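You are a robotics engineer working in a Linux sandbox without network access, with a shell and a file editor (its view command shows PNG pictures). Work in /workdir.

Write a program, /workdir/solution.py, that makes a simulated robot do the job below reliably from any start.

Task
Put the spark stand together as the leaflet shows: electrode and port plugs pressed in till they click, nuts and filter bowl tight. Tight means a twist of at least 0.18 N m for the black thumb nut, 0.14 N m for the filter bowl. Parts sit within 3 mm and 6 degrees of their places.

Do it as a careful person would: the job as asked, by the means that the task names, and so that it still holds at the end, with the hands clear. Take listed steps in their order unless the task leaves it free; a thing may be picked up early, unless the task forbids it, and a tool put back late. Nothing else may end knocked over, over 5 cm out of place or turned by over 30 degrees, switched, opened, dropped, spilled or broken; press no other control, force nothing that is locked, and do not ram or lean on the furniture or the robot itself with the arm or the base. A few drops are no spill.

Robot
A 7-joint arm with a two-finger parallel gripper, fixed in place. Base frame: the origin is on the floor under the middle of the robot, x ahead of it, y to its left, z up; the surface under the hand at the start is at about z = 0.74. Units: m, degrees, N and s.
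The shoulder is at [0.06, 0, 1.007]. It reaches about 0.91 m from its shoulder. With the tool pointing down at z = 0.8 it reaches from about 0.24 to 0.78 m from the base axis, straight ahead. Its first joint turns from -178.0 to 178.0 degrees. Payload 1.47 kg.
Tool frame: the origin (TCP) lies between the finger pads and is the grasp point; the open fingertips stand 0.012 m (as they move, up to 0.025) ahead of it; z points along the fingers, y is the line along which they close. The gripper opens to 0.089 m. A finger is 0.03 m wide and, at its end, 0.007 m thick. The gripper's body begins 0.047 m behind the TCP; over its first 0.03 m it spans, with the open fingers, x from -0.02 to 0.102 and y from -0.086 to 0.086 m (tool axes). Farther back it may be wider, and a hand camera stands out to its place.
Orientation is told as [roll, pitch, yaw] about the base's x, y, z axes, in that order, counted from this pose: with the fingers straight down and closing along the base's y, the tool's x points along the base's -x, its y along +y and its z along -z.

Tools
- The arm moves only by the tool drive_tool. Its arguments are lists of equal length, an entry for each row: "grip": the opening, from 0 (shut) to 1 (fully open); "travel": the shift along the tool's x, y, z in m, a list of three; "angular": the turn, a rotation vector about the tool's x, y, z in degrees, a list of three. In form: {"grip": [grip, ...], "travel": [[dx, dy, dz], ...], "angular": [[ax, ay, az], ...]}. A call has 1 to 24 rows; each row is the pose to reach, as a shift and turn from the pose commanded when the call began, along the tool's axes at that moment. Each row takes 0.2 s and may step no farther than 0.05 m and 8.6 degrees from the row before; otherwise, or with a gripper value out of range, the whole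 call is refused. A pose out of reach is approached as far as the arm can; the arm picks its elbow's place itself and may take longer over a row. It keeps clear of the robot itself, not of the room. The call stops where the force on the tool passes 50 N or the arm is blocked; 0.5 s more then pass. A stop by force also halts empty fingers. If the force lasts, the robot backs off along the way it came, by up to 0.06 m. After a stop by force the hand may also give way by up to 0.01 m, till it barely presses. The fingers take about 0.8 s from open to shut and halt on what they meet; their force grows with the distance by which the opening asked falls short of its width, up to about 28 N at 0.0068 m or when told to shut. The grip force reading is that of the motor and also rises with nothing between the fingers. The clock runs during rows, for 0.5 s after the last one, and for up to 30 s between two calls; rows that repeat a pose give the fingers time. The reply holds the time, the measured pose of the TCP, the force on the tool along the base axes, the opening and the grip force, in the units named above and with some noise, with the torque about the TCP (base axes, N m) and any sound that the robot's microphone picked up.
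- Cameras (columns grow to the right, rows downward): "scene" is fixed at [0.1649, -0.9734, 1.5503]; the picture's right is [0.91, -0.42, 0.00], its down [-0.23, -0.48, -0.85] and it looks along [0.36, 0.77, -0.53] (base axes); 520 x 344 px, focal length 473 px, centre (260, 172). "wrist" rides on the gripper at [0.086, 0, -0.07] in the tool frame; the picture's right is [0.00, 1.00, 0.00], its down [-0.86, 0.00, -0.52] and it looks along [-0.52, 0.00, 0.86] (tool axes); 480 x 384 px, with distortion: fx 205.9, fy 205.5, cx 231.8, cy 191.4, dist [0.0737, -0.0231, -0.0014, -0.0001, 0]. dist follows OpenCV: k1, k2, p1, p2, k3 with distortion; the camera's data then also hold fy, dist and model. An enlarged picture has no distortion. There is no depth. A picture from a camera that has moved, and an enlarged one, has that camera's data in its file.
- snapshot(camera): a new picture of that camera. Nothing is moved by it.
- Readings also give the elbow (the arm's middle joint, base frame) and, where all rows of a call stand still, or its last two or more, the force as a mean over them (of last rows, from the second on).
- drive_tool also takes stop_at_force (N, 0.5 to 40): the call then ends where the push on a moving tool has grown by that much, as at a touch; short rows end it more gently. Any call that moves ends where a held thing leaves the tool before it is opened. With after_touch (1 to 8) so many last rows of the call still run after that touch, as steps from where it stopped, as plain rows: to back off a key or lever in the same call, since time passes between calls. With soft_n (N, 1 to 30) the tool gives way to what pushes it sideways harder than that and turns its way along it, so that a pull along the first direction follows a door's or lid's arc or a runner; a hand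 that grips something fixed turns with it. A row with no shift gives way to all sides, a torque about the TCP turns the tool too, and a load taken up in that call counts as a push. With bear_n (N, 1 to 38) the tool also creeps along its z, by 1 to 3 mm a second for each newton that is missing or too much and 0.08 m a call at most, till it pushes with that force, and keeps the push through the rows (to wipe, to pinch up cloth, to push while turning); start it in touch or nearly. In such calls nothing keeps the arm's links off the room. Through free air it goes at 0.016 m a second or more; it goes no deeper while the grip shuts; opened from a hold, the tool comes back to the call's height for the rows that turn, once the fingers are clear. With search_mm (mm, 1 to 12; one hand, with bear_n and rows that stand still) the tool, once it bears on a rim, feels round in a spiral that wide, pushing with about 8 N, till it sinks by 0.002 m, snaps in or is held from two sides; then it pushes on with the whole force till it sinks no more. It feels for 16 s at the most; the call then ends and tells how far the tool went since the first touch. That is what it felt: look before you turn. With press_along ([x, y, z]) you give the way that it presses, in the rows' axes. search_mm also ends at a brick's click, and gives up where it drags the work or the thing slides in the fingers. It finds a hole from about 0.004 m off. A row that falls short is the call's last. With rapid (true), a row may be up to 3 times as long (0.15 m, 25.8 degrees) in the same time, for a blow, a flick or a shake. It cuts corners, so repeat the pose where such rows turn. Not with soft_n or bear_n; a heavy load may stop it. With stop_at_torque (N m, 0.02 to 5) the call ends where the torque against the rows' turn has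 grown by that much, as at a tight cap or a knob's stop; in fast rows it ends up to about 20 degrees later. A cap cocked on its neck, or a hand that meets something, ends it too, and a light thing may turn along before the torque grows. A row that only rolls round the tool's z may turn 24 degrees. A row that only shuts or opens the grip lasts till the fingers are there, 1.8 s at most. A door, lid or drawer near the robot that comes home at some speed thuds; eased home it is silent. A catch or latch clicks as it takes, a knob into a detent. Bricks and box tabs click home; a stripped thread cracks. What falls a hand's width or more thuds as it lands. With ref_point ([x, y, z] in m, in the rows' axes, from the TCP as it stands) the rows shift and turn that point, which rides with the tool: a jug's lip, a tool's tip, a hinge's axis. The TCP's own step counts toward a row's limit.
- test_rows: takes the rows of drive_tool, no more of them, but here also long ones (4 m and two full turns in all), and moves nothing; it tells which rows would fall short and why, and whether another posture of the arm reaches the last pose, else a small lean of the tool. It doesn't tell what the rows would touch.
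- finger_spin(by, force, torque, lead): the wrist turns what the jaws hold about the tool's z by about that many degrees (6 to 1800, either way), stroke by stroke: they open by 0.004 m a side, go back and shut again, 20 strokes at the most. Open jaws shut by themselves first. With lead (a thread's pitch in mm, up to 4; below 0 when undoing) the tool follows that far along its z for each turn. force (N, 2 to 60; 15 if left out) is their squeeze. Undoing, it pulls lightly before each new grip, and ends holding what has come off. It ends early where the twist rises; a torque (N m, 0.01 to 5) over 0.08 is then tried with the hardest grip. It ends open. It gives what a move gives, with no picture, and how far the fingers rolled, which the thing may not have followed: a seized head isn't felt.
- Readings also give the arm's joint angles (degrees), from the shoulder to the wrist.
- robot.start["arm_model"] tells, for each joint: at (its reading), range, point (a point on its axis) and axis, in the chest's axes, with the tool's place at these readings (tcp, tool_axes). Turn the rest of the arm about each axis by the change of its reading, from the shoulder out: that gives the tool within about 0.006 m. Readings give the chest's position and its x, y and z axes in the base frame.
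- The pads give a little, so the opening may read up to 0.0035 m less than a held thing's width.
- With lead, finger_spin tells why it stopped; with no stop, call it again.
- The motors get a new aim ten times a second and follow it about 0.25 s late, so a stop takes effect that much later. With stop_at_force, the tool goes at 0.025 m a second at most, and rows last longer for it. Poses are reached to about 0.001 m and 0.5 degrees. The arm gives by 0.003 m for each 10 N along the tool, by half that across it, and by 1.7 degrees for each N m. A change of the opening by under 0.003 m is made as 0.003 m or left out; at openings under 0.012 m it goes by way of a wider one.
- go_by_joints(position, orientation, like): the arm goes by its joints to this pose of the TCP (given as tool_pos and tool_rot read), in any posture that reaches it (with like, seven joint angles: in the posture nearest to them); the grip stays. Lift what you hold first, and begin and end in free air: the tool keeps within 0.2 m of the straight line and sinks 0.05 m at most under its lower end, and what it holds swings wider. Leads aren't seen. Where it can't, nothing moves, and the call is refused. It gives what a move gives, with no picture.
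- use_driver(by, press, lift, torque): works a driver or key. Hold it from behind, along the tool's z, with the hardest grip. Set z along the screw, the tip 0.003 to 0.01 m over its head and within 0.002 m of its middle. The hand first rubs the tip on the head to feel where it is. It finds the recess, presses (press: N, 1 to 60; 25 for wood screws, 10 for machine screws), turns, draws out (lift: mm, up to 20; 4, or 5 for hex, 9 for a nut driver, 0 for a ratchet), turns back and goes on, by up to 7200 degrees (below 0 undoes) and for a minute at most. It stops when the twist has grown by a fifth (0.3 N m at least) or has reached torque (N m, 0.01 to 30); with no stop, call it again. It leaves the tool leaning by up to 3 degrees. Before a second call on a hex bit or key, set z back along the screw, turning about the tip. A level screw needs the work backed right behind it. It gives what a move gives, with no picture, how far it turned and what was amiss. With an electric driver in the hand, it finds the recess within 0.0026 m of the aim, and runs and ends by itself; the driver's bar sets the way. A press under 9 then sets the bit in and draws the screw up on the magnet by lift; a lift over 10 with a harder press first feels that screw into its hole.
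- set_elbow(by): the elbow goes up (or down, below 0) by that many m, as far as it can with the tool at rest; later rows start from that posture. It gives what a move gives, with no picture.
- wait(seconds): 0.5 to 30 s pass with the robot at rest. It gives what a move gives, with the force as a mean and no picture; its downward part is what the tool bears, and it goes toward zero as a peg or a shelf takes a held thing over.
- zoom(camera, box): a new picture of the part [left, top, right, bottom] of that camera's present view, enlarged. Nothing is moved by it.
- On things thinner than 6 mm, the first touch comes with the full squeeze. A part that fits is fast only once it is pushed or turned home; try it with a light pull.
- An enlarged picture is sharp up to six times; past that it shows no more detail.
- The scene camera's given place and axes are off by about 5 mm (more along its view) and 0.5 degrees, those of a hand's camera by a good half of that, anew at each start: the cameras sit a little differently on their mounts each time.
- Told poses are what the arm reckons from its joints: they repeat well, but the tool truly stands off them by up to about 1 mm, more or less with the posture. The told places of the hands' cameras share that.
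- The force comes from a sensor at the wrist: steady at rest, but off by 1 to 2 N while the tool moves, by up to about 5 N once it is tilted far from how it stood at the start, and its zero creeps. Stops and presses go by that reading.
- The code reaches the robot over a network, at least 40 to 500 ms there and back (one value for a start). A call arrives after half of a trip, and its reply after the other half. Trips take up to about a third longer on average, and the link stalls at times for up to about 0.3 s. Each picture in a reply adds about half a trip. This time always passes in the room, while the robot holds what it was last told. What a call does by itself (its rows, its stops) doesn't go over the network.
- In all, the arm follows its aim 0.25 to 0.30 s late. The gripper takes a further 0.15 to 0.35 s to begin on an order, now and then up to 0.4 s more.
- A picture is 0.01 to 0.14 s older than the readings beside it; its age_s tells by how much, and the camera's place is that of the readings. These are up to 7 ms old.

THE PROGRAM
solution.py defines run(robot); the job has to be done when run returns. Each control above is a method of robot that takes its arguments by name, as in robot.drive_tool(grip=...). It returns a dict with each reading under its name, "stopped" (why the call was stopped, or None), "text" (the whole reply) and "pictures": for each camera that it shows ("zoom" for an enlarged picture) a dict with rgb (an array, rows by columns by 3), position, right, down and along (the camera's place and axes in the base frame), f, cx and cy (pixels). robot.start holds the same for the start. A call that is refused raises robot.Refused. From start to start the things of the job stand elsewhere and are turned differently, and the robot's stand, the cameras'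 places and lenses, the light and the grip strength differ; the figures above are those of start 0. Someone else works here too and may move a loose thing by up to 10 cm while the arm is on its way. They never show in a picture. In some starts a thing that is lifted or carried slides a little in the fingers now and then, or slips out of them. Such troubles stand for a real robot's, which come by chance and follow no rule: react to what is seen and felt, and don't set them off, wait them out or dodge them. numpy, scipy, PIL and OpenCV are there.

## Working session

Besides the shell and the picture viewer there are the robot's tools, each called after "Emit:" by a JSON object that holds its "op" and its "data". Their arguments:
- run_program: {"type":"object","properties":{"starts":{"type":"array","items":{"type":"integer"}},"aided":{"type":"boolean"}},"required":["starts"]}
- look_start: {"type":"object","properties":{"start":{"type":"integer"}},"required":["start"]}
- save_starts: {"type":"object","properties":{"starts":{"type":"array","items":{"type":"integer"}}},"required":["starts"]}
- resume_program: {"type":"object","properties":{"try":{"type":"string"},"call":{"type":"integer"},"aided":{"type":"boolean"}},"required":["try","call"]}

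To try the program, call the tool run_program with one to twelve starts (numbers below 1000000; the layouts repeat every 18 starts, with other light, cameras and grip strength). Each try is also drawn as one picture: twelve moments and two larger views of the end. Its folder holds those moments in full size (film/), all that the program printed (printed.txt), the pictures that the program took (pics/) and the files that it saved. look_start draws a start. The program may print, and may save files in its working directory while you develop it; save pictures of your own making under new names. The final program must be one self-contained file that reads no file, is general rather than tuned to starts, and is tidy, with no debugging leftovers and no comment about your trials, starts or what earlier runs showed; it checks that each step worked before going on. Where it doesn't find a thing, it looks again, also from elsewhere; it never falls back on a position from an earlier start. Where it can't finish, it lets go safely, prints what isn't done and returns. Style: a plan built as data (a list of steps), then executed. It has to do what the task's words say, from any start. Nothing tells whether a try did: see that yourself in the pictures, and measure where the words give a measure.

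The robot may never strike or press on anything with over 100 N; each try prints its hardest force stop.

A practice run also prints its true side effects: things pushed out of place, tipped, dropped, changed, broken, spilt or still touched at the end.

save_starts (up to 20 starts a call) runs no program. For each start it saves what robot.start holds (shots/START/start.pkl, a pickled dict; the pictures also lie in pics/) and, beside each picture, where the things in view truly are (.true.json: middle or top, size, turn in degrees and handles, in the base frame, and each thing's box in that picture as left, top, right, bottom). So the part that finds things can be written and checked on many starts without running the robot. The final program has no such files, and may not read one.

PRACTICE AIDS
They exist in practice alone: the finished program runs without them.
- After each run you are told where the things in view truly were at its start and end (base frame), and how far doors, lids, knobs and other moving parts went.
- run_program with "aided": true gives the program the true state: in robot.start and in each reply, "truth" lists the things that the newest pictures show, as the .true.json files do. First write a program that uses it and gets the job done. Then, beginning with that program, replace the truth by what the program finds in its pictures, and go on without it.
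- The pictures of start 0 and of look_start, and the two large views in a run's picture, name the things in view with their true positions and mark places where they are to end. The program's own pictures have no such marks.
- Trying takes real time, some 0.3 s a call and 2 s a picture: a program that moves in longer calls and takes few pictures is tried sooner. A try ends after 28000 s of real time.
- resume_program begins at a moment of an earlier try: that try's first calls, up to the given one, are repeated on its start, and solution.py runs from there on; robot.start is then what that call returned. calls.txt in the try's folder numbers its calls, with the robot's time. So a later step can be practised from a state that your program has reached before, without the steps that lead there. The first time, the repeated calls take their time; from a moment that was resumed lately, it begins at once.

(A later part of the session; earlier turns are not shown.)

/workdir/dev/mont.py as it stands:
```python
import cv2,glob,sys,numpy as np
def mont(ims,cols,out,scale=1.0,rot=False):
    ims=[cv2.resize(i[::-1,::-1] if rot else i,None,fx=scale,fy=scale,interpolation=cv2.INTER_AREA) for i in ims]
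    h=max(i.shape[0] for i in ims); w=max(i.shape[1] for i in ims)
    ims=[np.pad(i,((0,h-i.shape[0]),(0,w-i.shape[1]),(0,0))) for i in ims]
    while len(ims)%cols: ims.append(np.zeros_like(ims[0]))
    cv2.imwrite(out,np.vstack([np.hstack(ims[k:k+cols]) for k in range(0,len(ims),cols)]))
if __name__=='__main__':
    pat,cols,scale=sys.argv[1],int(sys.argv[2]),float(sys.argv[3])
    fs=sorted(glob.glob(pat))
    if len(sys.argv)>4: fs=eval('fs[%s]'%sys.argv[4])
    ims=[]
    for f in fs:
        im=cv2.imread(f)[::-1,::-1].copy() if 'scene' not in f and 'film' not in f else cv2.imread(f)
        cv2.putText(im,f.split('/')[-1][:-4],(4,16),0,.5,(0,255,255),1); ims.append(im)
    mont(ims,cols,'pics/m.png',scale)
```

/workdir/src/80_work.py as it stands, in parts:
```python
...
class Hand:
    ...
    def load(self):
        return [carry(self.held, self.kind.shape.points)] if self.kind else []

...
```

```bash
cd /workdir; cat src/90_plan.py dev/x1.py dev/log.py
```

```text
# ---------------------------------------------------------------------------
# The plan, and carrying it out.
# ---------------------------------------------------------------------------

@dataclass(frozen=True)
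class Click:
    """Press on the part's shoulder, at this height over its foot, with the fingers this far apart."""

    shoulder: float
    opening: int
    slants: tuple = (0, 35, -35, 45, -45, 55, -55)


@dataclass(frozen=True)
class Screw:
    """Turn the part down its thread, until it takes this torque (N m)."""

    thread: float
    pitch: float
    torque: float


@dataclass(frozen=True)
class Step:
    """One part to fit. Heights are those of the part's foot over the table."""

    kind: Kind
    at: tuple               # its place on the base
    mouth: float            # where it first meets its seat
    home: float             # where it ends
    click: Click = None
    screw: Screw = None

    @property
    def rest(self):
        """Where it comes to rest under its own weight."""
        return self.home + (self.screw.thread if self.screw else 1.0 if self.click else 0.0)


PLAN = [
    Step(INSULATOR, BORE, mouth=40, home=22),
    Step(ELECTRODE, BORE, mouth=56, home=23, click=Click(shoulder=45, opening=8)),
    Step(SEAL, BORE, mouth=56, home=40),
    Step(CHAMBER_RING, BORE, mouth=56, home=45),
    Step(PLATE, BORE, mouth=95.5, home=69),
    Step(NUT, STUDS[0], mouth=95.5, home=77, screw=Screw(thread=5.5, pitch=1.0, torque=0.26)),
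    Step(NUT, STUDS[1], mouth=95.5, home=77, screw=Screw(thread=5.5, pitch=1.0, torque=0.26)),
    Step(SLIDE, SLOT, mouth=36, home=18),
    Step(CARTRIDGE, FILTER_HEAD, mouth=43, home=31),
    Step(BOWL, FILTER_HEAD, mouth=67, home=24, screw=Screw(thread=5.5, pitch=2.0, torque=0.2)),
    Step(BLUE_PLUG, PORT_IN, mouth=28.2, home=18, click=Click(shoulder=28, opening=0)),
    Step(RED_PLUG, PORT_OUT, mouth=28.2, home=18, click=Click(shoulder=28, opening=0)),
]


class Fitter:
    """Does the steps of the plan."""

    def __init__(self, robot, plan):
        self.arm = Arm(robot)
        self.eye = Eye(self.arm)
        self.bench = Bench(self.eye, [step.kind for step in plan])
        self.hand = Hand(self.bench)
        self.last_seen = None

    def look_round(self):
        self.bench.find_fixed_things()
        self.bench.calibrate()
        self.bench.survey([place[:3, 3] for _, place in self.bench.boards])

    def seat(self, step, height):
        return self.bench.base @ pose((*step.at, height))

    def in_seat(self, step, part):
        """Whether a part stands in its seat, if not yet home."""
        local = inverse(self.bench.base) @ part.place
        return (norm(local[:2, 3] - step.at) < 2.5 and local[2, 3] < step.rest + 2.5
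                and attitude_gap(step.kind, local, np.eye(4)) < 8)

    def fetch(self, step):
        """Gets the part into the hand in a grasp that fits it, standing it up first if need be.

        Gives the hand's stance at the seat, or None if the part is there already.
        """
        kind, hand = step.kind, self.hand
        for _ in range(5):
            part = self.bench.locate(kind, self.last_seen)
            note("found", part.middle.round(1), round(part.tilt), round(part.merit, 2))
            if self.in_seat(step, part):
                return None
            relief = self.bench.relief(without=part)
            taking = Reach(self.arm, equivalents(kind, part.place), relief, (18, 11, 7))
            seating = Reach(self.arm, equivalents(kind, self.seat(step, step.rest)), relief, (12, 7))
            move = plan_move(kind, taking, seating, step.click.slants if step.click else (0,))
            if move:
                note("move", move[0].slant, [round(m.cost) for m in move])
                hand.take(part, *move[:2])
                return move[2]
            move = hand.plan_turning(part, taking, relief)
            note("turn", move[0].slant, [round(m.cost) for m in move])
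            hand.take(part, *move[:2])
            hand.set_down(move[0], move[2])
        raise Setback(f"the {kind.name} would not stand up")

    def sight_base(self, step):
        """Fits the base to a picture taken from where the hand is; gives its pose."""
        hand, bench = self.hand, self.bench
        view = self.eye.picture(self.seat(step, step.home)[:3, 3], 210)
        blocked = None
        if hand.kind:
            blocked = cv2.dilate(view.silhouette(hand.kind.shape.pieces, view.from_world @ view.tool @ hand.held),
                                 np.ones((11, 11)))
        base, support = fit_standing(BASE, bench.base, [view], (2.5, 1.6, 1.1, 0.8, 0.6), (2, 2, 0.5, 1),
                                     cover=Relief(bench.assembly(), bench.table), blocked=blocked)
        note("base", (carry(base, (*step.at, 0)) - carry(bench.base, (*step.at, 0))).round(1),
             round(bearing(base[:3, 0]) - bearing(bench.base[:3, 0]), 2), round(support, 2))
        if support < 0.35:
            raise Setback("the base is not where it was")
        return base

    def insert(self, step, stance):
        """Brings the held part over its seat, lines it up by eye, lowers it and lets go."""
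        arm, hand = self.arm, self.hand
        depth = step.mouth - step.rest
        arm.travel(shifted(stance.tool, Z * (depth + 9)), self.bench.relief(), hand.load())
        for attempt in range(4):
            hand.see_held()
            seat = self.sight_base(step) @ pose((*step.at, step.rest))
            goal = hand.tool_for(seat, stance.tool)
            foot = carry(inverse(goal), seat[:3, 3])
            arm.line_up(shifted(goal, Z * (depth + 3)), foot)
            note("miss", (carry(arm.tool, foot) - seat[:3, 3])[:2].round(2))
            if self.lower(goal[2, 3]):
                return hand.let_go(stance.opening)
            hand.rise(goal[2, 3] + depth + 9 - arm.tool[2, 3])
        raise Setback(f"the {step.kind.name} would not go into its place")

    def lower(self, level):
        """Lowers the tool to a level, easing the part in where it catches; tells whether it got there."""
        arm = self.arm
        arm.line(shifted(arm.aim, Z * (level - 3 - arm.aim[2, 3])), step=1.5, stop_at_force=4)
        note("left", round(arm.tool[2, 3] - level, 1))
        searched = False
        while arm.tool[2, 3] > level + 1.8 and self.hand.holding():
            before = arm.tool[2, 3]
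            arm.bear(5, soft_n=1.5)
            note("eased", round(arm.tool[2, 3] - level, 1))
            if arm.tool[2, 3] > before - 1:
                if searched:
                    return False
                arm.bear(8, search_mm=3)
                note("searched", round(arm.tool[2, 3] - level, 1))
                searched = True
        return self.hand.holding()

    def stance_over(self, step, part, held, opening):
        """The handiest pose of the hand on the axis of a part that stands in its seat."""
        relief = self.bench.relief(without=part)
        places = equivalents(step.kind, self.seat(step, step.rest))
        stance = Reach(self.arm, places, relief, (0,)).best(Grasp(held, opening, 0, 0))
        if stance is None:
            raise Setback(f"the fingers cannot get at the {step.kind.name}")
        return stance

    def press_home(self, step, part):
        """Presses on the part with the fingertips, harder and harder, until it clicks."""
        arm, click = self.arm, step.click
        tips = pose((click.shoulder + fingertip(click.opening)) * Z, TOOL_DOWN)
        stance = self.stance_over(step, part, inverse(tips), click.opening)
        self.hand.hover(part, stance)
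        goal = shifted(stance.tool, self.sight_base(step)[:3] @ (*step.at, 0, 1) - self.seat(step, 0)[:3, 3])
        arm.line_up(shifted(goal, 9 * Z))
        arm.heard = ""
        arm.line(shifted(arm.aim, -12 * Z), step=1.5, stop_at_force=4)
        note("touch", round(arm.tool[2, 3] - goal[2, 3], 1))
        if abs(arm.tool[2, 3] - goal[2, 3]) > 3:
            raise Setback(f"the {step.kind.name} does not stand right in its seat")
        for force in (12, 20, 27, 33, 38, 38):
            arm.bear(force, soft_n=3)
            note("press", force, round(arm.tool[2, 3] - goal[2, 3], 1), arm.force, arm.heard)
            if "snap" in arm.heard:
                break
        arm.bear(1, soft_n=2)
        if "snap" not in arm.heard or "pop" in arm.heard:
            raise Setback(f"the {step.kind.name} did not click")

    def screw_home(self, step, part, fingers_round_it):
        """Spins the part down its thread until it is tight."""
        arm, screw, grasp = self.arm, step.screw, grasps(step.kind, 0)[0]
        if fingers_round_it:
            goal = self.seat(step, step.rest) @ inverse(grasp.held)
            goal = pose(goal[:3, 3], hand_axes(yaw_and_tilt(arm.tool)[0]))
            arm.line_up(goal)
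        else:
            stance = self.stance_over(step, part, grasp.held, round(grasp.width + 12))
            self.hand.hover(part, stance)
            goal = shifted(stance.tool, Z * (part.place[2, 3] - self.seat(step, step.rest)[2, 3]))
            self.hand.descend(goal)
        for _ in range(3):
            reply = arm.take(arm.robot.finger_spin(by=1800, force=15, torque=screw.torque, lead=screw.pitch))
            arm.lose_aim()
            arm.grip = arm.opening
            note("spun", round(arm.tool[2, 3] - goal[2, 3], 1), reply["stopped"], reply["fingers rolled"])
            if reply["stopped"]:
                break
        if "torque" not in (reply["stopped"] or ""):
            raise Setback(f"the {step.kind.name} did not come tight")

    def height_in_seat(self, step, part):
        """Looks at the seat; gives the height at which the part stands in it, or None."""
        cover = self.bench.relief(without=part)
        top = self.seat(step, step.home + step.kind.height)[:3, 3]
        views = self.eye.look(top, 2 * step.kind.shape.reach + 50, 150, self.bench.relief(), 2)
        for view in views:
            keep("seat", view, kind=step.kind.name, base=self.bench.base)
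        fits = [fit_standing(step.kind.shape, self.seat(step, height), views, (1.6, 1.1, 0.8, 0.6),
                             (0.5, 0.5, 2, 0.5), cover=cover)
                for height in np.arange(step.home, step.rest + 5, 2.0)]
        place, support = max(fits, key=lambda found: found[1])
        note("seat", (inverse(self.seat(step, step.home)) @ place)[:3, 3].round(1), round(support, 2))
        if support < 0.4:
            return None
        part.place = place
        return place[2, 3] - self.bench.table

    def fit_part(self, step):
        """One step of the plan, from wherever the part is now."""
        stance = self.fetch(step)
        part = self.insert(step, stance) if stance else next(
            part for part in self.bench.known(step.kind) if self.in_seat(step, part))
        if step.screw:
            self.screw_home(step, part, fingers_round_it=stance is not None)
        if step.click:
            self.hand.rise(15)
            self.press_home(step, part)
        self.hand.rise(20)
        height = self.height_in_seat(step, part)
        if height is None or abs(height - step.home) > 1.8:
            raise Setback(f"the {step.kind.name} does not sit in its place")
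        self.bench.loose.remove(part)
        self.bench.wanted.remove(step.kind)
        self.bench.fitted.append(Part(step.kind, pose((*step.at, step.home))))
        self.last_seen = None
def run(robot):
    global LOG
    LOG=robot=Logged(robot)
    f=Fitter(robot,PLAN)
    try:
        f.look_round()
        note('mount',f.eye.mount[:3,3].round(1),f.bench.base[:3,3].round(1),len(f.bench.loose),f.eye.bracket[:3,3].round(1))
        for st in PLAN:
            note('=====',st.kind.name)
            for k in range(3):
                try:
                    f.fit_part(st); break
                except Setback as e:
                    note('SETBACK',e); print(st.kind.name,e)
                    if f.hand.holding(): raise
                    if f.hand.kind: f.last_seen=f.arm.tool[:3,3]
                    f.hand.kind=None; f.hand.rise(30)
            else: break
            note('truth',[(t['centre'],t['tilt']) for t in robot.now if t['name']==st.kind.name])
    except Exception: print(traceback.format_exc()[-300:]); note(traceback.format_exc())
    pickle.dump((f.eye.cast,KEPT),open('kept.pkl','wb'))

# ---- dev only ----
import pickle, time, traceback
class Logged:
    def __init__(s, robot):
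        s.r=robot; s.start=robot.start; s.Refused=robot.Refused; s.n=0; s.f=open('log.txt','w'); s.truth={}; s.note(robot.start); s.t0=time.time(); s.last=robot.start; s.pics={}
    def note(s,r):
        t=r.get('truth') or []
        t=t['things'] if isinstance(t,dict) else t
        s.now=t
        for x in t: s.truth[x['name']]=x
    def say(s,*a):
        print(*a,file=s.f,flush=True)
    def __getattr__(s,name):
        def call(**k):
            try: r=getattr(s.r,name)(**k)
            except s.Refused as e:
                s.say('REFUSED',name,e); raise
            s.n+=1; s.note(r)
            opt={a:(np.round(b,3).tolist() if not isinstance(b,str) else b) for a,b in k.items() if a not in('grip','travel','angular')}
            if 'grip' in k: opt=dict(n=len(k['grip']),g=round(k['grip'][-1]*88.9,1),d=np.round(np.array(k['travel'][-1])*1000,1).tolist(),**opt)
            if 'tool_pos' in r and name not in('zoom','snapshot'):
                s.last=r
                ex={a:b for a,b in r.items() if b is not None and not a.startswith('stopped in') and a not in('text','clock','tool_pos','tool_rot','wrist_force','mean force','torque','opening','gripper_force','joint angles','elbow',"joints allow a turn about the tool's z of",'chest position','chest axes','truth','pictures')}
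                s.say(f"{s.n} {r['clock']} {name[:5]} {opt} -> {np.round(np.array(r['tool_pos'])*1000,1).tolist()} {r['tool_rot']} F{r.get('mean force',r['wrist_force'])} T{r['torque']} o{r['opening']*1000:.1f} g{r['gripper_force']} q{[round(a) for a in r['joint angles']]}",str(ex or '').replace('the force on the tool changed by as much as was asked; the commanded pose now lies on the row\'s line, as far along as the tool got','touch'))
            else: s.say(s.n,name,opt)
            return r
        return call
KEPT=[]
def keep(tag,view,**k):
    KEPT.append(dict(tag=tag,pic=dict(rgb=view.rgb,f=view.focal,cx=view.centre[0]+.5,cy=view.centre[1]+.5,position=view.told[:3,3]/1000,right=view.told[:3,0],down=view.told[:3,1],along=view.told[:3,2]),tool=view.tool,opening=view.opening,mount=inverse(view.told)@view.camera,n=LOG.n,**k))
def note(*a): LOG.say('#',*a)
```

```bash
cd /workdir; cat src/30_views.py src/40_finding.py
```

```text
# ---------------------------------------------------------------------------
# Pictures, and fitting known shapes to them.
# ---------------------------------------------------------------------------

ANY = (-9, -8, 8, 9)
TABLE_TINT = (-0.19, -0.01, 5.0)
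COLOURS = {     # redness, blueness and lightness (logarithms), each as: none, full, full, none
    "table": ((-0.36, -0.27, -0.14, -0.08), (-0.14, -0.07, 0.07, 0.14), (3.9, 4.3, 5.3, 5.5)),
    "wood": ((0.02, 0.07, 0.17, 0.25), (-0.22, -0.15, -0.03, 0.02), ANY),
    "olive": ((-0.13, -0.07, 0.04, 0.09), (-0.42, -0.32, -0.14, -0.09), ANY),
    "copper": ((0.24, 0.42, 0.8, 0.95), (-0.8, -0.62, -0.2, -0.08), ANY),
    "brass": ((0.03, 0.12, 0.32, 0.42), (-1.2, -1.0, -0.5, -0.3), ANY),
    "yellow": ((-0.3, -0.15, 0.3, 0.45), (-9, -8, -0.95, -0.55), ANY),
    "green": ((-9, -8, -0.55, -0.3), (-9, -8, -0.18, -0.04), ANY),
    "blue": ((-9, -8, -0.3, -0.1), (0.12, 0.28, 8, 9), ANY),
    "red": ((0.22, 0.5, 8, 9), (-0.25, -0.1, 8, 9), ANY),
    "white": ((-0.12, -0.05, 0.05, 0.1), (-0.22, -0.13, 0.08, 0.16), (4.55, 5.05, 8, 9)),
    "black": ((-0.14, -0.06, 0.18, 0.28), (-0.2, -0.12, 0.18, 0.28), (-9, -8, 4.2, 4.7)),
}


def tints(rgb):
    """Redness, blueness and lightness of each pixel."""
    level = np.log(cv2.GaussianBlur(rgb.astype(np.float32), (0, 0), 1.0) + 12)
    return np.dstack([level[..., 0] - level[..., 1], level[..., 2] - level[..., 1], level.max(2)])


def colour_cast(rgb):
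    """How the light and the camera shift all tints, judged by the table top."""
    tint = tints(rgb).reshape(-1, 3)
    table = (abs(tint - TABLE_TINT) < (0.13, 0.2, 0.8)).all(1)
    return np.median(tint[table], 0) - TABLE_TINT if table.mean() > 0.05 else np.zeros(3)


def told_pose(picture):
    return pose(np.multiply(picture["position"], 1000),
                squared_up(np.c_[picture["right"], picture["down"], picture["along"]]))


class View:
    """An undistorted picture with its camera. The mount is the camera's error on its bracket."""

    def __init__(self, picture, tool, opening, mount, cast):
        self.rgb = picture["rgb"]
        self.focal = picture["f"]
        self.centre = np.array([picture["cx"], picture["cy"]]) - 0.5
        self.size = np.array(self.rgb.shape[1::-1])
        self.told = told_pose(picture)
        self.tool, self.opening = tool, opening
        self.tint, self.likenesses = tints(self.rgb) - np.float32(cast), {}
        self.smooth = cv2.GaussianBlur(16 * np.sqrt(self.rgb.astype(np.float32) + 8), (0, 0), 0.9)
        self.remount(mount)

    def remount(self, mount):
        self.camera = self.told @ mount
        self.from_world = inverse(self.camera)
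        self.eye = self.camera[:3, 3]
        fingers = [box.pieces()[0] for box in finger_boxes(self.opening)]
        reach = 2 * round(self.focal / 70) + 1
        self.hand = cv2.dilate(self.silhouette(fingers, self.from_world @ self.tool), np.ones((reach, reach)))

    def likeness(self, colour):
        """How much each pixel is of the colour, from 0 to 1."""
        if colour not in self.likenesses:
            shares = [np.interp(self.tint[..., i], ramp, (0, 1, 1, 0)) for i, ramp in enumerate(COLOURS[colour])]
            self.likenesses[colour] = np.min(shares, 0).astype(np.float32)
        return self.likenesses[colour]

    def crisp(self):
        """How much each pixel is on a sharp edge, as those of shadows are not."""
        slopes = [cv2.Sobel(self.smooth, -1, *order) / 8 for order in ((1, 0), (0, 1))]
        steepness = np.sqrt((slopes[0] ** 2 + slopes[1] ** 2).sum(2))
        return ((steepness - cv2.GaussianBlur(steepness, (0, 0), 3) - 0.7) / 3).clip(0, 1)

    def overhead(self, colours, grid):
        """How much the spots of a grid in the room are of these colours, and which of them are seen."""
        pixels = self.project(grid).astype(np.float32)
        seen = self.shows(pixels) & (look_up(self.hand, pixels) == 0)
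        image = np.max([self.likeness(colour) for colour in colours], 0)
        return cv2.remap(image, pixels, None, cv2.INTER_LINEAR) * seen, seen

    def pixels(self, points):
        """Pixels of points that are given in the camera's own frame."""
        return points[..., :2] / np.maximum(points[..., 2:], 1.0) * self.focal + self.centre

    def project(self, points):
        return self.pixels(carry(self.from_world, points))

    def ground(self, pixels, height):
        """Where the rays through the pixels meet a level plane."""
        pixels = np.asarray(pixels, float)
        rays = np.concatenate([(pixels - self.centre) / self.focal, np.ones((*pixels.shape[:-1], 1))], -1)
        rays = rays @ self.camera[:3, :3].T
        return self.eye + rays * (height - self.eye[2]) / np.minimum(rays[..., 2:], -1e-3)

    def shows(self, pixels, border=3):
        return ((pixels >= border) & (pixels < self.size - 1 - border)).all(-1)

    def silhouette(self, pieces, seen_from, into=None):
        """Mask of convex pieces whose pose in the camera's frame is given."""
        mask = np.zeros(self.rgb.shape[:2], np.uint8) if into is None else into
        for piece in pieces:
            points = carry(seen_from, piece)
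            if points[:, 2].min() > 5:
                hull = cv2.convexHull(np.rint(self.pixels(points).clip(-8000, 8000) * 4).astype(np.int32))
                cv2.fillConvexPoly(mask, hull, 1, shift=2)
        return mask

    def profiles(self, image, pixels, normals, offsets):
        """The image along each normal, averaged a little along the edge."""
        along = normals[:, ::-1] * (-1, 1)
        total = 0
        for aside in (-2, 0, 2):
            spots = (pixels + aside * along)[:, None] + normals[:, None] * offsets[:, None]
            total = total + cv2.remap(image, spots.astype(np.float32), None, cv2.INTER_LINEAR,
                                      borderMode=cv2.BORDER_REPLICATE)
        return total / 3

    def find_edges(self, pixels, normals, window):
        """Offsets to the likeliest picture edge along each normal, and how sure each is."""
        offsets = np.arange(-window - 1, window + 1.01, 0.5)
        profile = self.profiles(self.smooth, pixels, normals, offsets)
        contrast = np.linalg.norm(profile[:, 2:] - profile[:, :-2], axis=-1)
        offset, strength = nearest_peak(contrast, offsets[1:-1], window, 12)
        return offset, ((strength - 1.5) / 5).clip(0, 1)

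    def find_outline(self, colour, pixels, normals, window, depth):
        """Offsets along each outward normal to where the colour ends, and how sure each is."""
        depth = max(2, round(depth))
        offsets = np.arange(-round(window) - depth, round(window) + depth + 1.0)
        running = np.cumsum(self.profiles(self.likeness(colour), pixels, normals, offsets), 1) / depth
        inside, outside = (running[:, depth:-depth] - running[:, :-2 * depth],
                           running[:, 2 * depth:] - running[:, depth:-depth])
        crisp = self.profiles(self.crisp, pixels, normals, offsets[depth:-depth] + 0.5)
        offset, strength = nearest_peak((inside - 0.7 * outside) * (crisp + 0.1), offsets[depth:-depth] + 0.5,
                                        window, 0.5)
        return offset, ((strength - 0.05) / 0.3).clip(0, 1)


def nearest_peak(curves, offsets, window, enough):
    """Place and height of each curve's best peak, with a liking for the middle."""
    inner = curves[:, 1:-1]
    peaks = (inner >= curves[:, :-2]) & (inner > curves[:, 2:])
    merit = np.where(peaks, np.minimum(inner, enough) * np.exp(-1.4 * (offsets[1:-1] / window) ** 2), 0)
    rows, best = np.arange(len(curves)), merit.argmax(1) + 1
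    before, peak, after = (curves[rows, best + k] for k in (-1, 0, 1))
    between_samples = (0.5 * (before - after) / np.minimum(before - 2 * peak + after, -1e-6)).clip(-1, 1)
    return offsets[best] + between_samples * (offsets[1] - offsets[0]), np.where(merit.max(1) > 0, peak, 0)


@dataclass
class Sight:
    """One shape in one view. From a vector of unknowns, locate gives its pose and the camera's."""

    shape: Shape
    view: View
    locate: object
    cover: object = None        # relief of what may stand in front of it
    blocked: object = None      # mask of pixels that show something nearer

    def seen_from(self, unknowns):
        place, camera = self.locate(unknowns)
        return inverse(camera) @ place

    def samples(self, unknowns):
        """Its visible edge points, their pixels, their normals in the picture, and pixels per mm."""
        place, camera = self.locate(unknowns)
        seen_from, eye = inverse(camera) @ place, carry(inverse(place), camera[:3, 3])
        scale = self.view.focal / max(carry(seen_from, self.shape.middle)[2], 20.0)
        points, tangents = self.shape.edges(eye, max(1.0, 4 / scale, self.shape.reach / 50))
        pixels = self.view.pixels(carry(seen_from, points))
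        along = self.view.pixels(carry(seen_from, points + 0.1 * tangents)) - pixels
        keep = self.view.shows(pixels) & (np.linalg.norm(along, axis=1) > 0.025 * scale)
        keep[keep] = look_up(self.view.hand, pixels[keep]) == 0
        if self.blocked is not None:
            keep[keep] = look_up(self.blocked, pixels[keep]) == 0
        if self.cover is not None:
            keep &= ~self.cover.hides(carry(place, points), camera[:3, 3])
        return points[keep], pixels[keep], unit(along[keep])[:, ::-1] * (-1, 1), scale

    def matches(self, unknowns, window, colour=None):
        """Edge points with the picture's edges (or the colour's outline) that go with them."""
        points, pixels, normals, scale = self.samples(unknowns)
        if colour and len(points):
            mask = self.view.silhouette(self.shape.painted, self.seen_from(unknowns))
            side = (look_up(mask, pixels - 2 * normals).astype(int) - look_up(mask, pixels + 2 * normals))
            points, pixels, normals = points[side != 0], pixels[side != 0], (normals * side[:, None])[side != 0]
        if not len(points):
            return None
        if colour:
            offsets, weights = self.view.find_outline(colour, pixels, normals, max(window * scale, 3), 2 * scale)
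        else:
            offsets, weights = self.view.find_edges(pixels, normals, max(window * scale, 1.5))
        return points, pixels, normals / scale, offsets / scale, weights

    def support(self, unknowns):
        """The share of its edges that the picture bears out."""
        _, pixels, normals, scale = self.samples(unknowns)
        if len(pixels) < 12:
            return 0.0
        offsets, weights = self.view.find_edges(pixels, normals, max(0.8 * scale, 2.0))
        return float(np.mean(weights * np.exp(-0.5 * (offsets / max(0.3 * scale, 0.7)) ** 2)))


def look_up(image, pixels):
    cells = np.rint(pixels.clip(-1e4, 1e4)).astype(int)
    return image[cells[..., 1].clip(0, image.shape[0] - 1), cells[..., 0].clip(0, image.shape[1] - 1)]


def fit(sights, spread, windows, colour=None, start=None):
    """The unknowns that lay the shapes best on the pictures; spread is how far each may be from 0."""
    prior = 1 / np.asarray(spread, float) ** 2
    unknowns = np.zeros(len(prior)) if start is None else np.array(start, float)
    for window in windows:
        slopes, gaps, weights = [], [], []
        for sight in sights:
            matched = sight.matches(unknowns, window, colour)
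            if matched:
                points, pixels, normals, offsets, sureness = matched
                moved = np.array([sight.view.pixels(carry(sight.seen_from(unknowns + 0.01 * step), points))
                                  for step in np.eye(len(prior))])
                slopes.append(((moved - pixels) * normals).sum(-1).T / 0.01)
                gaps.append(offsets)
                weights.append(sureness)
        if not slopes:
            break
        slope, gap, weight = np.vstack(slopes), np.concatenate(gaps), np.concatenate(weights)
        change = np.zeros(len(prior))
        for leeway in (1.0, 0.6, 0.4, 0.35, 0.35):
            trust = weight / (1 + ((slope @ change - gap) / (leeway * window)) ** 2) / (0.3 + window) ** 2
            change = np.linalg.solve(slope.T @ (slope * trust[:, None]) + np.diag(prior),
                                     slope.T @ (trust * gap) - prior * unknowns)
        unknowns = unknowns + change
    return unknowns

# ---------------------------------------------------------------------------
# Finding things in pictures.
# ---------------------------------------------------------------------------

def level_grid(centre, half, cell, height):
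    ticks = np.arange(-half, half + cell / 2, cell)
    x, y = np.meshgrid(centre[0] + ticks, centre[1] + ticks)
    return np.dstack([x, y, np.full(x.shape, height)])


def find_slabs(view, colours, size, height, count, yaw_step=4):
    """The likeliest places of a level rectangle of these colours, as (score, pose on the table)."""
    cell, rim = 4.0, 12.0
    grid = level_grid(view.eye, 620, cell, TABLE_HEIGHT + height)
    picture, _ = view.overhead(colours, grid)
    offsets = level_grid((0, 0), cell * math.ceil((norm(size) / 2 + rim) / cell), cell, 0)
    scores = []
    for yaw in range(0, 180, yaw_step):
        beyond = (abs(offsets @ turn(Z * yaw))[..., :2] - np.divide(size, 2)).max(-1)
        inside, around = (-beyond / cell + 0.5).clip(0, 1), (beyond > cell / 2) & (beyond < rim)
        kernel = (inside / inside.sum() - around / around.sum()).astype(np.float32)
        scores.append(cv2.filter2D(picture, -1, kernel, borderType=cv2.BORDER_CONSTANT))
    best, yaws, found = np.max(scores, 0), np.argmax(scores, 0) * yaw_step, []
    for _ in range(count):
        at = np.unravel_index(best.argmax(), best.shape)
        found.append((float(best[at]), pose(grid[at] - Z * height, turn(Z * yaws[at]))))
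        best[np.linalg.norm(grid - grid[at], axis=-1) < min(size)] = 0
    return found


def slid(place, unknowns):
    """A pose shifted by three unknowns and turned about the vertical by the fourth."""
    return nudged(place, np.r_[unknowns[:3], 0, 0, unknowns[3]])


def fit_standing(shape, place, views, windows, spread=(15, 15, 0.7, 5), own=np.eye(4), **hindrances):
    """Fits a thing that stands on the table; gives its pose and how well the pictures bear it out."""
    sights = [Sight(shape, view, lambda u, view=view: (slid(place, u) @ own, view.camera), **hindrances)
              for view in views]
    unknowns = fit(sights, spread, windows)
    return slid(place, unknowns), float(np.mean([sight.support(unknowns) for sight in sights]))


def either_way(place):
    return place, place @ pose(axes=turn(Z * 180))


def find_base(view, **hindrances):
    """The pose of the base, or None."""
    score, rough = find_slabs(view, ("olive", "copper", "brass"), (250, 140), 16, 1)[0]
    copper = [view.overhead(["copper"], carry(place, level_grid(BORE, 28, 4, 40)))[0].mean()
              for place in either_way(rough)]
    if score < 0.4 or max(copper) < 0.1:
        return None
    return fit_standing(BASE, either_way(rough)[np.argmax(copper)], [view], (8, 5, 3, 2), **hindrances)[0]


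def find_boards(view, close_up):
    """Shapes and poses of the boards; close_up takes an enlarged picture of a point."""
    boards = []
    for score, rough in find_slabs(view, ("wood",), (190, 230), BOARD_THICKNESS, 2):
        if score > 0.3:
            views = [view, close_up(rough[:3, 3], 400)]
            level, _ = fit_standing(Shape([BOARD]), rough, views, (10, 6, 4, 2))
            choices = [(shape, place) for shape in (CHAMBER_BOARD, ARGON_BOARD) for place in either_way(level)]
            boards.append(max(choices, key=lambda choice: fit_standing(
                Shape(choice[0].solids[1:], choice[0].holes), choice[1], views[1:], (4, 3, 2), (3, 3, 0.5, 1))[1]))
    return boards


def find_leaflet(view):
    """The pose of the leaflet's lower edge, or None."""
    score, rough = find_slabs(view, ("white",), (SHEET_SIZE[0], 8), 6, 1, yaw_step=2)[0]
    return max(either_way(rough), key=lambda place: place[:2, 1] @ place[:2, 3]) if score > 0.35 else None


def calibrate(views, base):
    """The camera's error on its bracket and the pose of the base, from views all round the base."""
    def mount(unknowns):
        return pose(unknowns[4:7], turn(unknowns[7:]))

    sights = [Sight(BASE, view, lambda u, view=view: (slid(base, u), view.told @ mount(u))) for view in views]
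    unknowns = fit(sights, (15, 15, 0.4, 5, 4, 4, 4, 0.5, 0.5, 0.5), (8, 6, 4, 3, 2, 1.4, 1, 0.7, 0.5))
    return mount(unknowns), slid(base, unknowns), min(sight.support(unknowns) for sight in sights)


@dataclass(eq=False)
class Part:
    """A part where it was seen, and how well the pictures bear that out."""

    kind: Kind
    place: np.ndarray
    merit: float = 0.0

    @property
    def middle(self):
        return carry(self.place, self.kind.shape.middle)

    @property
    def tilt(self):
        return angle_between(self.place[:3, 2], Z)


@functools.lru_cache(maxsize=None)
def attitudes(kind):
    """The ways a part may rest, as rotations."""
    if not kind.round:
        tilts = (0,) if kind.height < min(kind.widths) else (0, 90)
        return [turn(Z * yaw) @ turn(Y * tilt) for tilt in tilts for yaw in range(0, 180, 10)]
    rings = [(0, 360), (28, 45), (58, 24), (90, 20)]
    if not kind.either_end:
        rings += [(122, 24)] if kind is ELECTRODE else [(122, 24), (152, 45), (180, 360)]
    return [turn(Z * yaw) @ turn(Y * tilt) for tilt, step in rings for yaw in range(0, 360, step)]


def resting(kind, attitude, spot, height):
    """The pose of a part in this attitude, its middle over the spot and its foot at the height."""
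    middle, foot = attitude @ kind.shape.middle, (kind.shape.points @ attitude[2]).min()
    return pose((spot[0] - middle[0], spot[1] - middle[1], height - foot), attitude)


class Patch:
    """A reduced cut-out of a view round a point, for trying a part's outline on it."""

    SIZE, SLACK = 96, 14

    def __init__(self, kind, view, point):
        self.kind, self.view = kind, view
        span = max(8, round(4.2 * kind.shape.reach * view.focal / max(carry(view.from_world, point)[2], 20.0)))
        self.corner, self.shrink = np.rint(view.project(point) - span / 2), self.SIZE / span
        shift = np.c_[np.eye(2), -self.corner]
        free = np.float32(1 - view.hand)
        reach = 2 * round(0.9 / self.shrink) + 1
        self.free, self.colour, self.crisp = (
            cv2.resize(cv2.warpAffine(image * free, shift, (span, span)), (self.SIZE, self.SIZE),
                       interpolation=cv2.INTER_AREA)
            for image in (free, view.likeness(kind.colour), cv2.dilate(view.crisp, np.ones((reach, reach)))))

    def masks(self, place):
        """Masks of the part's body, of a band round it and of its outline."""
        def hull(points):
            pixels = (self.view.project(carry(place, points)) - self.corner + 0.5) * self.shrink - 0.5
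            corners = cv2.convexHull(np.rint(pixels.clip(-4000, 4000) * 4).astype(np.int32))
            return cv2.fillConvexPoly(np.zeros((self.SIZE, self.SIZE), np.uint8), corners, 1, shift=2)

        body = np.max([hull(piece) for piece in self.kind.shape.painted], 0)
        band = cv2.dilate(body, np.ones((7, 7))) - body
        if self.kind in (SEAL, CHAMBER_RING):
            mouths = self.kind.shape.holes[0].pieces()
            body &= 1 - (hull(mouths[0][:24]) & hull(mouths[-1][24:]))
        return body, band, body - cv2.erode(body, cv2.getStructuringElement(cv2.MORPH_CROSS, (3, 3)))

    def blend(self, inside, around, outline):
        """Rates a pose from 0 to 1. Shadows are dark too, so black may go on beyond the outline."""
        spill = 0.4 if self.kind.colour == "black" else 1.0
        return np.sqrt(np.maximum(inside - spill * around, 0) * (0.15 + 0.85 * np.maximum(outline, 0)))

    def match(self, place):
        """How well the part's colour fills its outline and stops there."""
        return float(self.blend(*[(image * mask).sum() / max((self.free * mask).sum(), 0.6 * mask.sum(), 1)
                                  for image, mask in zip((self.colour, self.colour, self.crisp), self.masks(place))]))

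    def best_shift(self, place):
        """The part, shifted on the level to where it matches best."""
        scores = self.blend(*[
            cv2.matchTemplate(np.pad(image, self.SLACK), np.float32(mask / max(mask.sum(), 1)), cv2.TM_CCORR)
            for image, mask in zip((self.colour, self.colour, self.crisp), self.masks(place))])
        _, score, _, at = cv2.minMaxLoc(scores)
        middle = carry(place, self.kind.shape.middle)
        pixel = self.view.project(middle) + (np.array(at) - self.SLACK) / self.shrink
        return Part(self.kind, shifted(place, self.view.ground(pixel, middle[2]) - middle), score)


def blobs(kind, view, count):
    """Pixels where a patch of the part's colour and of about its size shows."""
    scale = view.focal / norm(view.ground(view.size / 2, TABLE_HEIGHT + 20) - view.eye)
    radius = scale * min(kind.shape.reach, max(kind.widths) / 2 + 4)
    shrink = min(1.0, 6 / radius)
    image = cv2.resize(view.likeness(kind.colour) * (1 - view.hand), None, fx=shrink, fy=shrink,
                       interpolation=cv2.INTER_AREA)
    radius *= shrink
    contrast = cv2.GaussianBlur(image, (0, 0), 0.55 * radius) - 0.7 * cv2.GaussianBlur(image, (0, 0), 1.5 * radius)
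    rows, columns = np.nonzero((contrast > 0.08) & (contrast >= cv2.dilate(contrast, np.ones((7, 7)))))
    order = np.argsort(-contrast[rows, columns])[:count]
    return (np.c_[columns, rows][order] + 0.5) / shrink - 0.5


def guesses(kind, views, pixel, floor):
    """Unlike poses that explain a patch of colour in the first view; the others tell how far off it is."""
    view = views[0]
    height = min(float(floor.height(view.ground(pixel, TABLE_HEIGHT + 20))), TABLE_HEIGHT + 20)
    spot = view.ground(pixel, height + min(kind.height, *kind.widths) / 2 + 3)
    patch, rated, chosen = Patch(kind, view, spot), [], []
    for attitude in attitudes(kind):
        level = carry(resting(kind, attitude, spot, height), kind.shape.middle)[2]
        rated.append(patch.best_shift(resting(kind, attitude, view.ground(pixel, level), height)))
    for part in sorted(rated, key=lambda part: -part.merit * (1.1 if part.tilt < 1 else 1)):
        if part.merit > 0.3 and all(attitude_gap(kind, part.place, other.place) > 27 for other in chosen):
            chosen.append(part)
    chosen = [part for part in chosen[:6] if part.merit > 0.75 * chosen[0].merit]
    return [ranged(part, views) for part in chosen] if len(views) > 1 else chosen


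def ranged(part, views):
    """The part, moved along the first view's ray to where the other views show it."""
    ray = views[0].eye - part.middle
    places = [shifted(part.place, ray / ray[2] * rise) for rise in np.arange(-16, 37, 2.5)]
    merits = np.zeros(len(places))
    for first in range(0, len(places), 8):
        middle = carry(places[min(first + 4, len(places) - 1)], part.kind.shape.middle)
        for patch in [Patch(part.kind, view, middle) for view in views[1:]]:
            merits[first:first + 8] += [patch.match(place) for place in places[first:first + 8]]
    return Part(part.kind, places[merits.argmax()], part.merit) if merits.max() > 0.2 else part


def attitude_gap(kind, a, b):
    """The angle between two attitudes of a part, as far as they can be told apart."""
    gap = angle_between(a[:3, 2], b[:3, 2])
    if kind.either_end or not kind.round:
        gap = min(gap, 180 - gap)
    return gap if kind.round else max(gap, abs(wrapped(angle_between(a[:3, 0], b[:3, 0]), 180)))


def refined(part, views, cover=None, sway=20.0, rise=4.0, rough=(5, 4, 3, 2)):
    """The part fitted to the pictures: first to the outline of its colour, then to its edges."""
    kind = part.kind
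    centred, back = part.place @ pose(kind.shape.middle), pose(-kind.shape.middle)
    sights = [Sight(kind.shape, view, lambda u, view=view: (nudged(centred, u) @ back, view.camera), cover)
              for view in views]
    spread = (6, 6, rise, sway, sway, 10)
    unknowns = fit(sights, spread, rough, kind.colour)
    unknowns = fit(sights, spread, (1.6, 1.1, 0.8, 0.6), start=unknowns)
    result = Part(kind, nudged(centred, unknowns) @ back)
    result.merit = float(np.mean([
        math.sqrt(Patch(kind, sight.view, result.middle).match(result.place) * sight.support(unknowns))
        for sight in sights]))
    return result


def best_fit(starts, views, cover=None):
    """The best of several guesses after fitting; one that stands flat is preferred."""
    fitted = [refined(part, views, cover) for part in starts]
    for part in list(fitted):
        if min(part.tilt, 180 - part.tilt) < 17:
            flat = swing(part.place[:3, 2], Z * np.sign(part.place[2, 2])) @ part.place[:3, :3]
            place = pose(part.middle - flat @ part.kind.shape.middle, flat)
            fitted.append(refined(Part(part.kind, place), views, cover, sway=0.001))
    return max(fitted, key=lambda part: part.merit * (1.07 if part.tilt < 0.1 else 1), default=None)


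def find_near(kind, views, spot, within, floor, cover=None):
    """The best fit of a part near a spot that all the views show, or None."""
    starts = []
    for first, view in enumerate(views):
        for pixel in blobs(kind, view, 4):
            if norm(view.ground(pixel, spot[2]) - spot) < within:
                starts += guesses(kind, views[first:] + views[:first], pixel, floor)
    return best_fit(sorted(starts, key=lambda part: -part.merit)[:14], views, cover)
```

```bash
cd /workdir; cat dev/t6.py dev/ld.py dev/br.sh dev/sec.sh; cat runs/014_start18/log.txt | grep '^#' | tail -22 | cut -c1-200; python3 -c "
import json
t=json.load(open('shots/0/pics/000_scene.true.json'))
t=t['things'] if isinstance(t,dict) else t
for x in t: print({k:v for k,v in x.items() if k not in('box',)})
" | cut -c1-220
```

```text
exec(open('/workdir/dev/ld.py').read())
import json,types
def note(*a): pass
def truth(s):
    th=[]
    for c in ('scene','wrist'):
        for t in json.load(open(f'/workdir/shots/{s}/pics/000_{c}.true.json'))['things']:
            if not any(t['name']==u['name'] and norm(np.subtract(t['centre'],u['centre']))<.012 for u in th): th.append(t)
    return th
def world(s):
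    th=truth(s); st=pickle.load(open(f'/workdir/shots/{s}/start.pkl','rb'))
    arm=Arm(types.SimpleNamespace(start=st))
    P=lambda t:pose(np.r_[np.array(t['centre'][:2])*1000,740],turn(Z*t['yaw']))
    base=P(tr(th,'spark stand base')[0]); things=[(BASE,base)]
    things+=[(LEAFLET,P(t)@pose((0,-92,0))) for t in tr(th,'spark stand leaflet')]
    things+=[(CHAMBER_BOARD,P(t)) for t in tr(th,'spark chamber board')]+[(ARGON_BOARD,P(t)) for t in tr(th,'argon line board')]
    return arm,base,things,th
if __name__=='__main__':
  for s in range(18):
    arm,base,things,th=world(s); out=[]
    for st in PLAN:
        rel=Relief(things,740); R=Reach(arm,equivalents(st.kind,base@pose((*st.at,st.rest))),rel,(12,7))
        res=[]
        for sl in (st.click.slants if st.click else (0,)):
            c=[R.best(g) for g in grasps(st.kind,sl)]; c=[x.cost for x in c if x]
            res.append('%d'%min(c) if c else '-')
        out.append('/'.join(res)); things.append((st.kind.shape,base@pose((*st.at,st.home))))
    print(s,'%d,%d'%(norm(base[:2,3]),wrapped(bearing(base[:3,0])-bearing(base[:3,3]))),len(things)-12,' '.join(out))
import glob,pickle,sys,time
for _f in sorted(glob.glob('/workdir/src/*.py')): exec(compile(open(_f).read(),_f,'exec'))
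sys.path.insert(0,'/workdir/dev')
from mont import mont
def data(s):
    return pickle.load(open(glob.glob(f'/workdir/runs/008_start{s}/data.pkl')[0],'rb'))
SS=[18,19,20,21,24,27,28,29,31,32,34,35]
def alltruth(D):
    th=[]
    for d in D:
        for t in d['truth']:
            if not any(t['name']==u['name'] and norm(np.subtract(t['centre'],u['centre']))<.012 for u in th): th.append(t)
    return th
def views(D,mount=np.eye(4)):
    cast=colour_cast(D[0]['pic']['rgb'])
    return [View(d['pic'],d['tool'],d['opening'],mount,cast) if d['tag']!='scene' else None for d in D]
def tr(th,n): return [t for t in th if t['name']==n]
def draw(im,v,shape,place,col=(0,255,255)):
    s=Sight(shape,v,lambda u:(place,v.camera)); px=s.samples(np.zeros(1))[1]
    for p in px: im[int(round(p[1])),int(round(p[0]))]=col
def bgr(v): return v.rgb[...,::-1].copy()
KINDS={k.name:k for k in (INSULATOR,ELECTRODE,SEAL,CHAMBER_RING,PLATE,NUT,SLIDE,CARTRIDGE,BOWL,BLUE_PLUG,RED_PLUG)}
def setup(s):
    D=data(s); m,b,B,lf=pickle.load(open('/workdir/dev/cal.pkl','rb'))[s]
    B=[(CHAMBER_BOARD if c else ARGON_BOARD,p) for c,p in B]
    return D,views(D,m),alltruth(D),b,B,lf
np.set_printoptions(precision=1,suppress=True,linewidth=200)
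# brief: notes of a run, one line per step
for d in /workdir/runs/$1*/; do echo "--- $d"; grep '^#' $d/log.txt | grep -vE "${2:-zzzz}" | sed -E 's/^# //; s/ +/ /g; s/\[ /[/g; s/ \]/]/g; s/the twist at the wrist rose to the torque asked for/tight/' | tr '\n' ';' | sed 's/=====/\n/g' | cut -c1-${3:-900}; echo; done
# usage: sec.sh run_start 'from-pattern' 'to-pattern'
sed -n "/$2/,/$3/p" $(ls -d /workdir/runs/$1*/ | head -1)log.txt | grep -v ' zoom ' | sed -E "s/ q\[[^]]*\]//; s/'//g; s/, /,/g; s/ drive//; s/stop_at_force/saf/; s/ +/ /g; s/^([0-9]+) [0-9.]+ /\1 /"
# SETBACK the red port plug would not stand up
# found [390.7  -2.8 749.7] 90 0.91
# turn -90 [13, 11, 4]
# recheck [-0.14 -0.09 -0.  ] 0.93
# held [-0.   0.2 -0. ] 0.71 [-0.1  0.2  0.1  0.2] 0.71
# found [ 440.4 -102.5  749.9] 89 0.9
# turn -90 [13, 4, 11]
# recheck [-0.06  0.39 -0.  ] 0.93
# held [0.5 0.2 0.1] 0.71 [0.3 0.2 0.5 0.9] 0.76
# found [389.3   7.7 750. ] 90 0.91
# turn 90 [13, 11, 7]
# recheck [ 0.09 -0.21 -0.  ] 0.9
# held [0.7 0.1 0.2] 0.81 [ 0.2  0.1  0.8 -0.2] 0.83
# found [399.7 -92.7 750. ] 90 0.89
# turn 90 [13, 7, 9]
# recheck [-0.21  0.04 -0.  ] 0.92
# held [0.4 0.1 0.1] 0.8 [-0.2  0.1  0.7 -0.2] 0.82
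# found [399.2  26.9 749.6] 90 0.91
# turn 90 [13, 9, 8]
# recheck [ 0.2  -0.13 -0.  ] 0.93
# held [-0.2  0.1 -0. ] 0.81 [-0.6  0.1  0.3 -0.3] 0.81
# SETBACK the red port plug would not stand up
{'name': 'spark stand base', 'centre': [0.647, 0.01, 0.788], 'size': [0.25, 0.14, 0.095], 'yaw': -92.0, 'tilt': 0, 'foot_top_z': [0.74, 0.835]}
{'name': 'ceramic insulator', 'centre': [0.54, 0.353, 0.767], 'size': [0.03, 0.03, 0.034], 'yaw': -96.0, 'tilt': 0, 'foot_top_z': [0.75, 0.784]}
{'name': 'sealing ring', 'centre': [0.632, 0.233, 0.762], 'size': [0.05, 0.048, 0.005], 'yaw': -91.0, 'tilt': 0, 'foot_top_z': [0.76, 0.765]}
{'name': 'copper chamber ring', 'centre': [0.634, 0.328, 0.762], 'size': [0.042, 0.04, 0.024], 'yaw': -91.0, 'tilt': 0, 'foot_top_z': [0.75, 0.774]}
{'name': 'sample table plate', 'centre': [0.71, 0.277, 0.764], 'size': [0.106, 0.052, 0.008], 'yaw': -91.0, 'tilt': 0, 'foot_top_z': [0.76, 0.768]}
{'name': 'window slide', 'centre': [0.64, -0.3, 0.771], 'size': [0.008, 0.032, 0.042], 'yaw': -90.0, 'tilt': 0, 'foot_top_z': [0.75, 0.792]}
{'name': 'filter cartridge', 'centre': [0.62, -0.167, 0.768], 'size': [0.024, 0.023, 0.036], 'yaw': -56.0, 'tilt': 0, 'foot_top_z': [0.75, 0.786]}
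{'name': 'brass electrode', 'centre': [0.562, 0.23, 0.779], 'size': [0.012, 0.012, 0.051], 'yaw': -91.0, 'tilt': 0, 'foot_top_z': [0.754, 0.805]}
{'name': 'black thumb nut', 'centre': [0.672, -0.222, 0.757], 'size': [0.028, 0.028, 0.015], 'yaw': 37.0, 'tilt': 0, 'foot_top_z': [0.75, 0.765]}
{'name': 'black thumb nut', 'centre': [0.712, -0.158, 0.757], 'size': [0.028, 0.028, 0.015], 'yaw': -8.0, 'tilt': 0, 'foot_top_z': [0.75, 0.765]}
{'name': 'filter bowl', 'centre': [0.565, -0.21, 0.771], 'size': [0.042, 0.042, 0.053], 'yaw': 4.0, 'tilt': 89, 'foot_top_z': [0.745, 0.797]}
{'name': 'blue port plug', 'centre': [0.544, -0.156, 0.759], 'size': [0.018, 0.018, 0.028], 'yaw': 72.0, 'tilt': 90, 'foot_top_z': [0.748, 0.769]}
{'name': 'red port plug', 'centre': [0.752, -0.341, 0.759], 'size': [0.018, 0.018, 0.028], 'yaw': 21.0, 'tilt': 90, 'foot_top_z': [0.748, 0.769]}
{'name': 'electrode rest', 'centre': [0.562, 0.23, 0.759], 'size': [0.032, 0.032, 0.018], 'yaw': -91.0, 'tilt': 0, 'foot_top_z': [0.75, 0.768]}
{'name': 'spark chamber board', 'centre': [0.638, 0.278, 0.75], 'size': [0.19, 0.23, 0.02], 'yaw': -91.0, 'tilt': 0, 'foot_top_z': [0.74, 0.76]}
{'name': 'plug stand', 'centre': [0.565, -0.262, 0.756], 'size': [0.024, 0.024, 0.012], 'yaw': -90.0, 'tilt': 0, 'foot_top_z': [0.75, 0.762]}
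```

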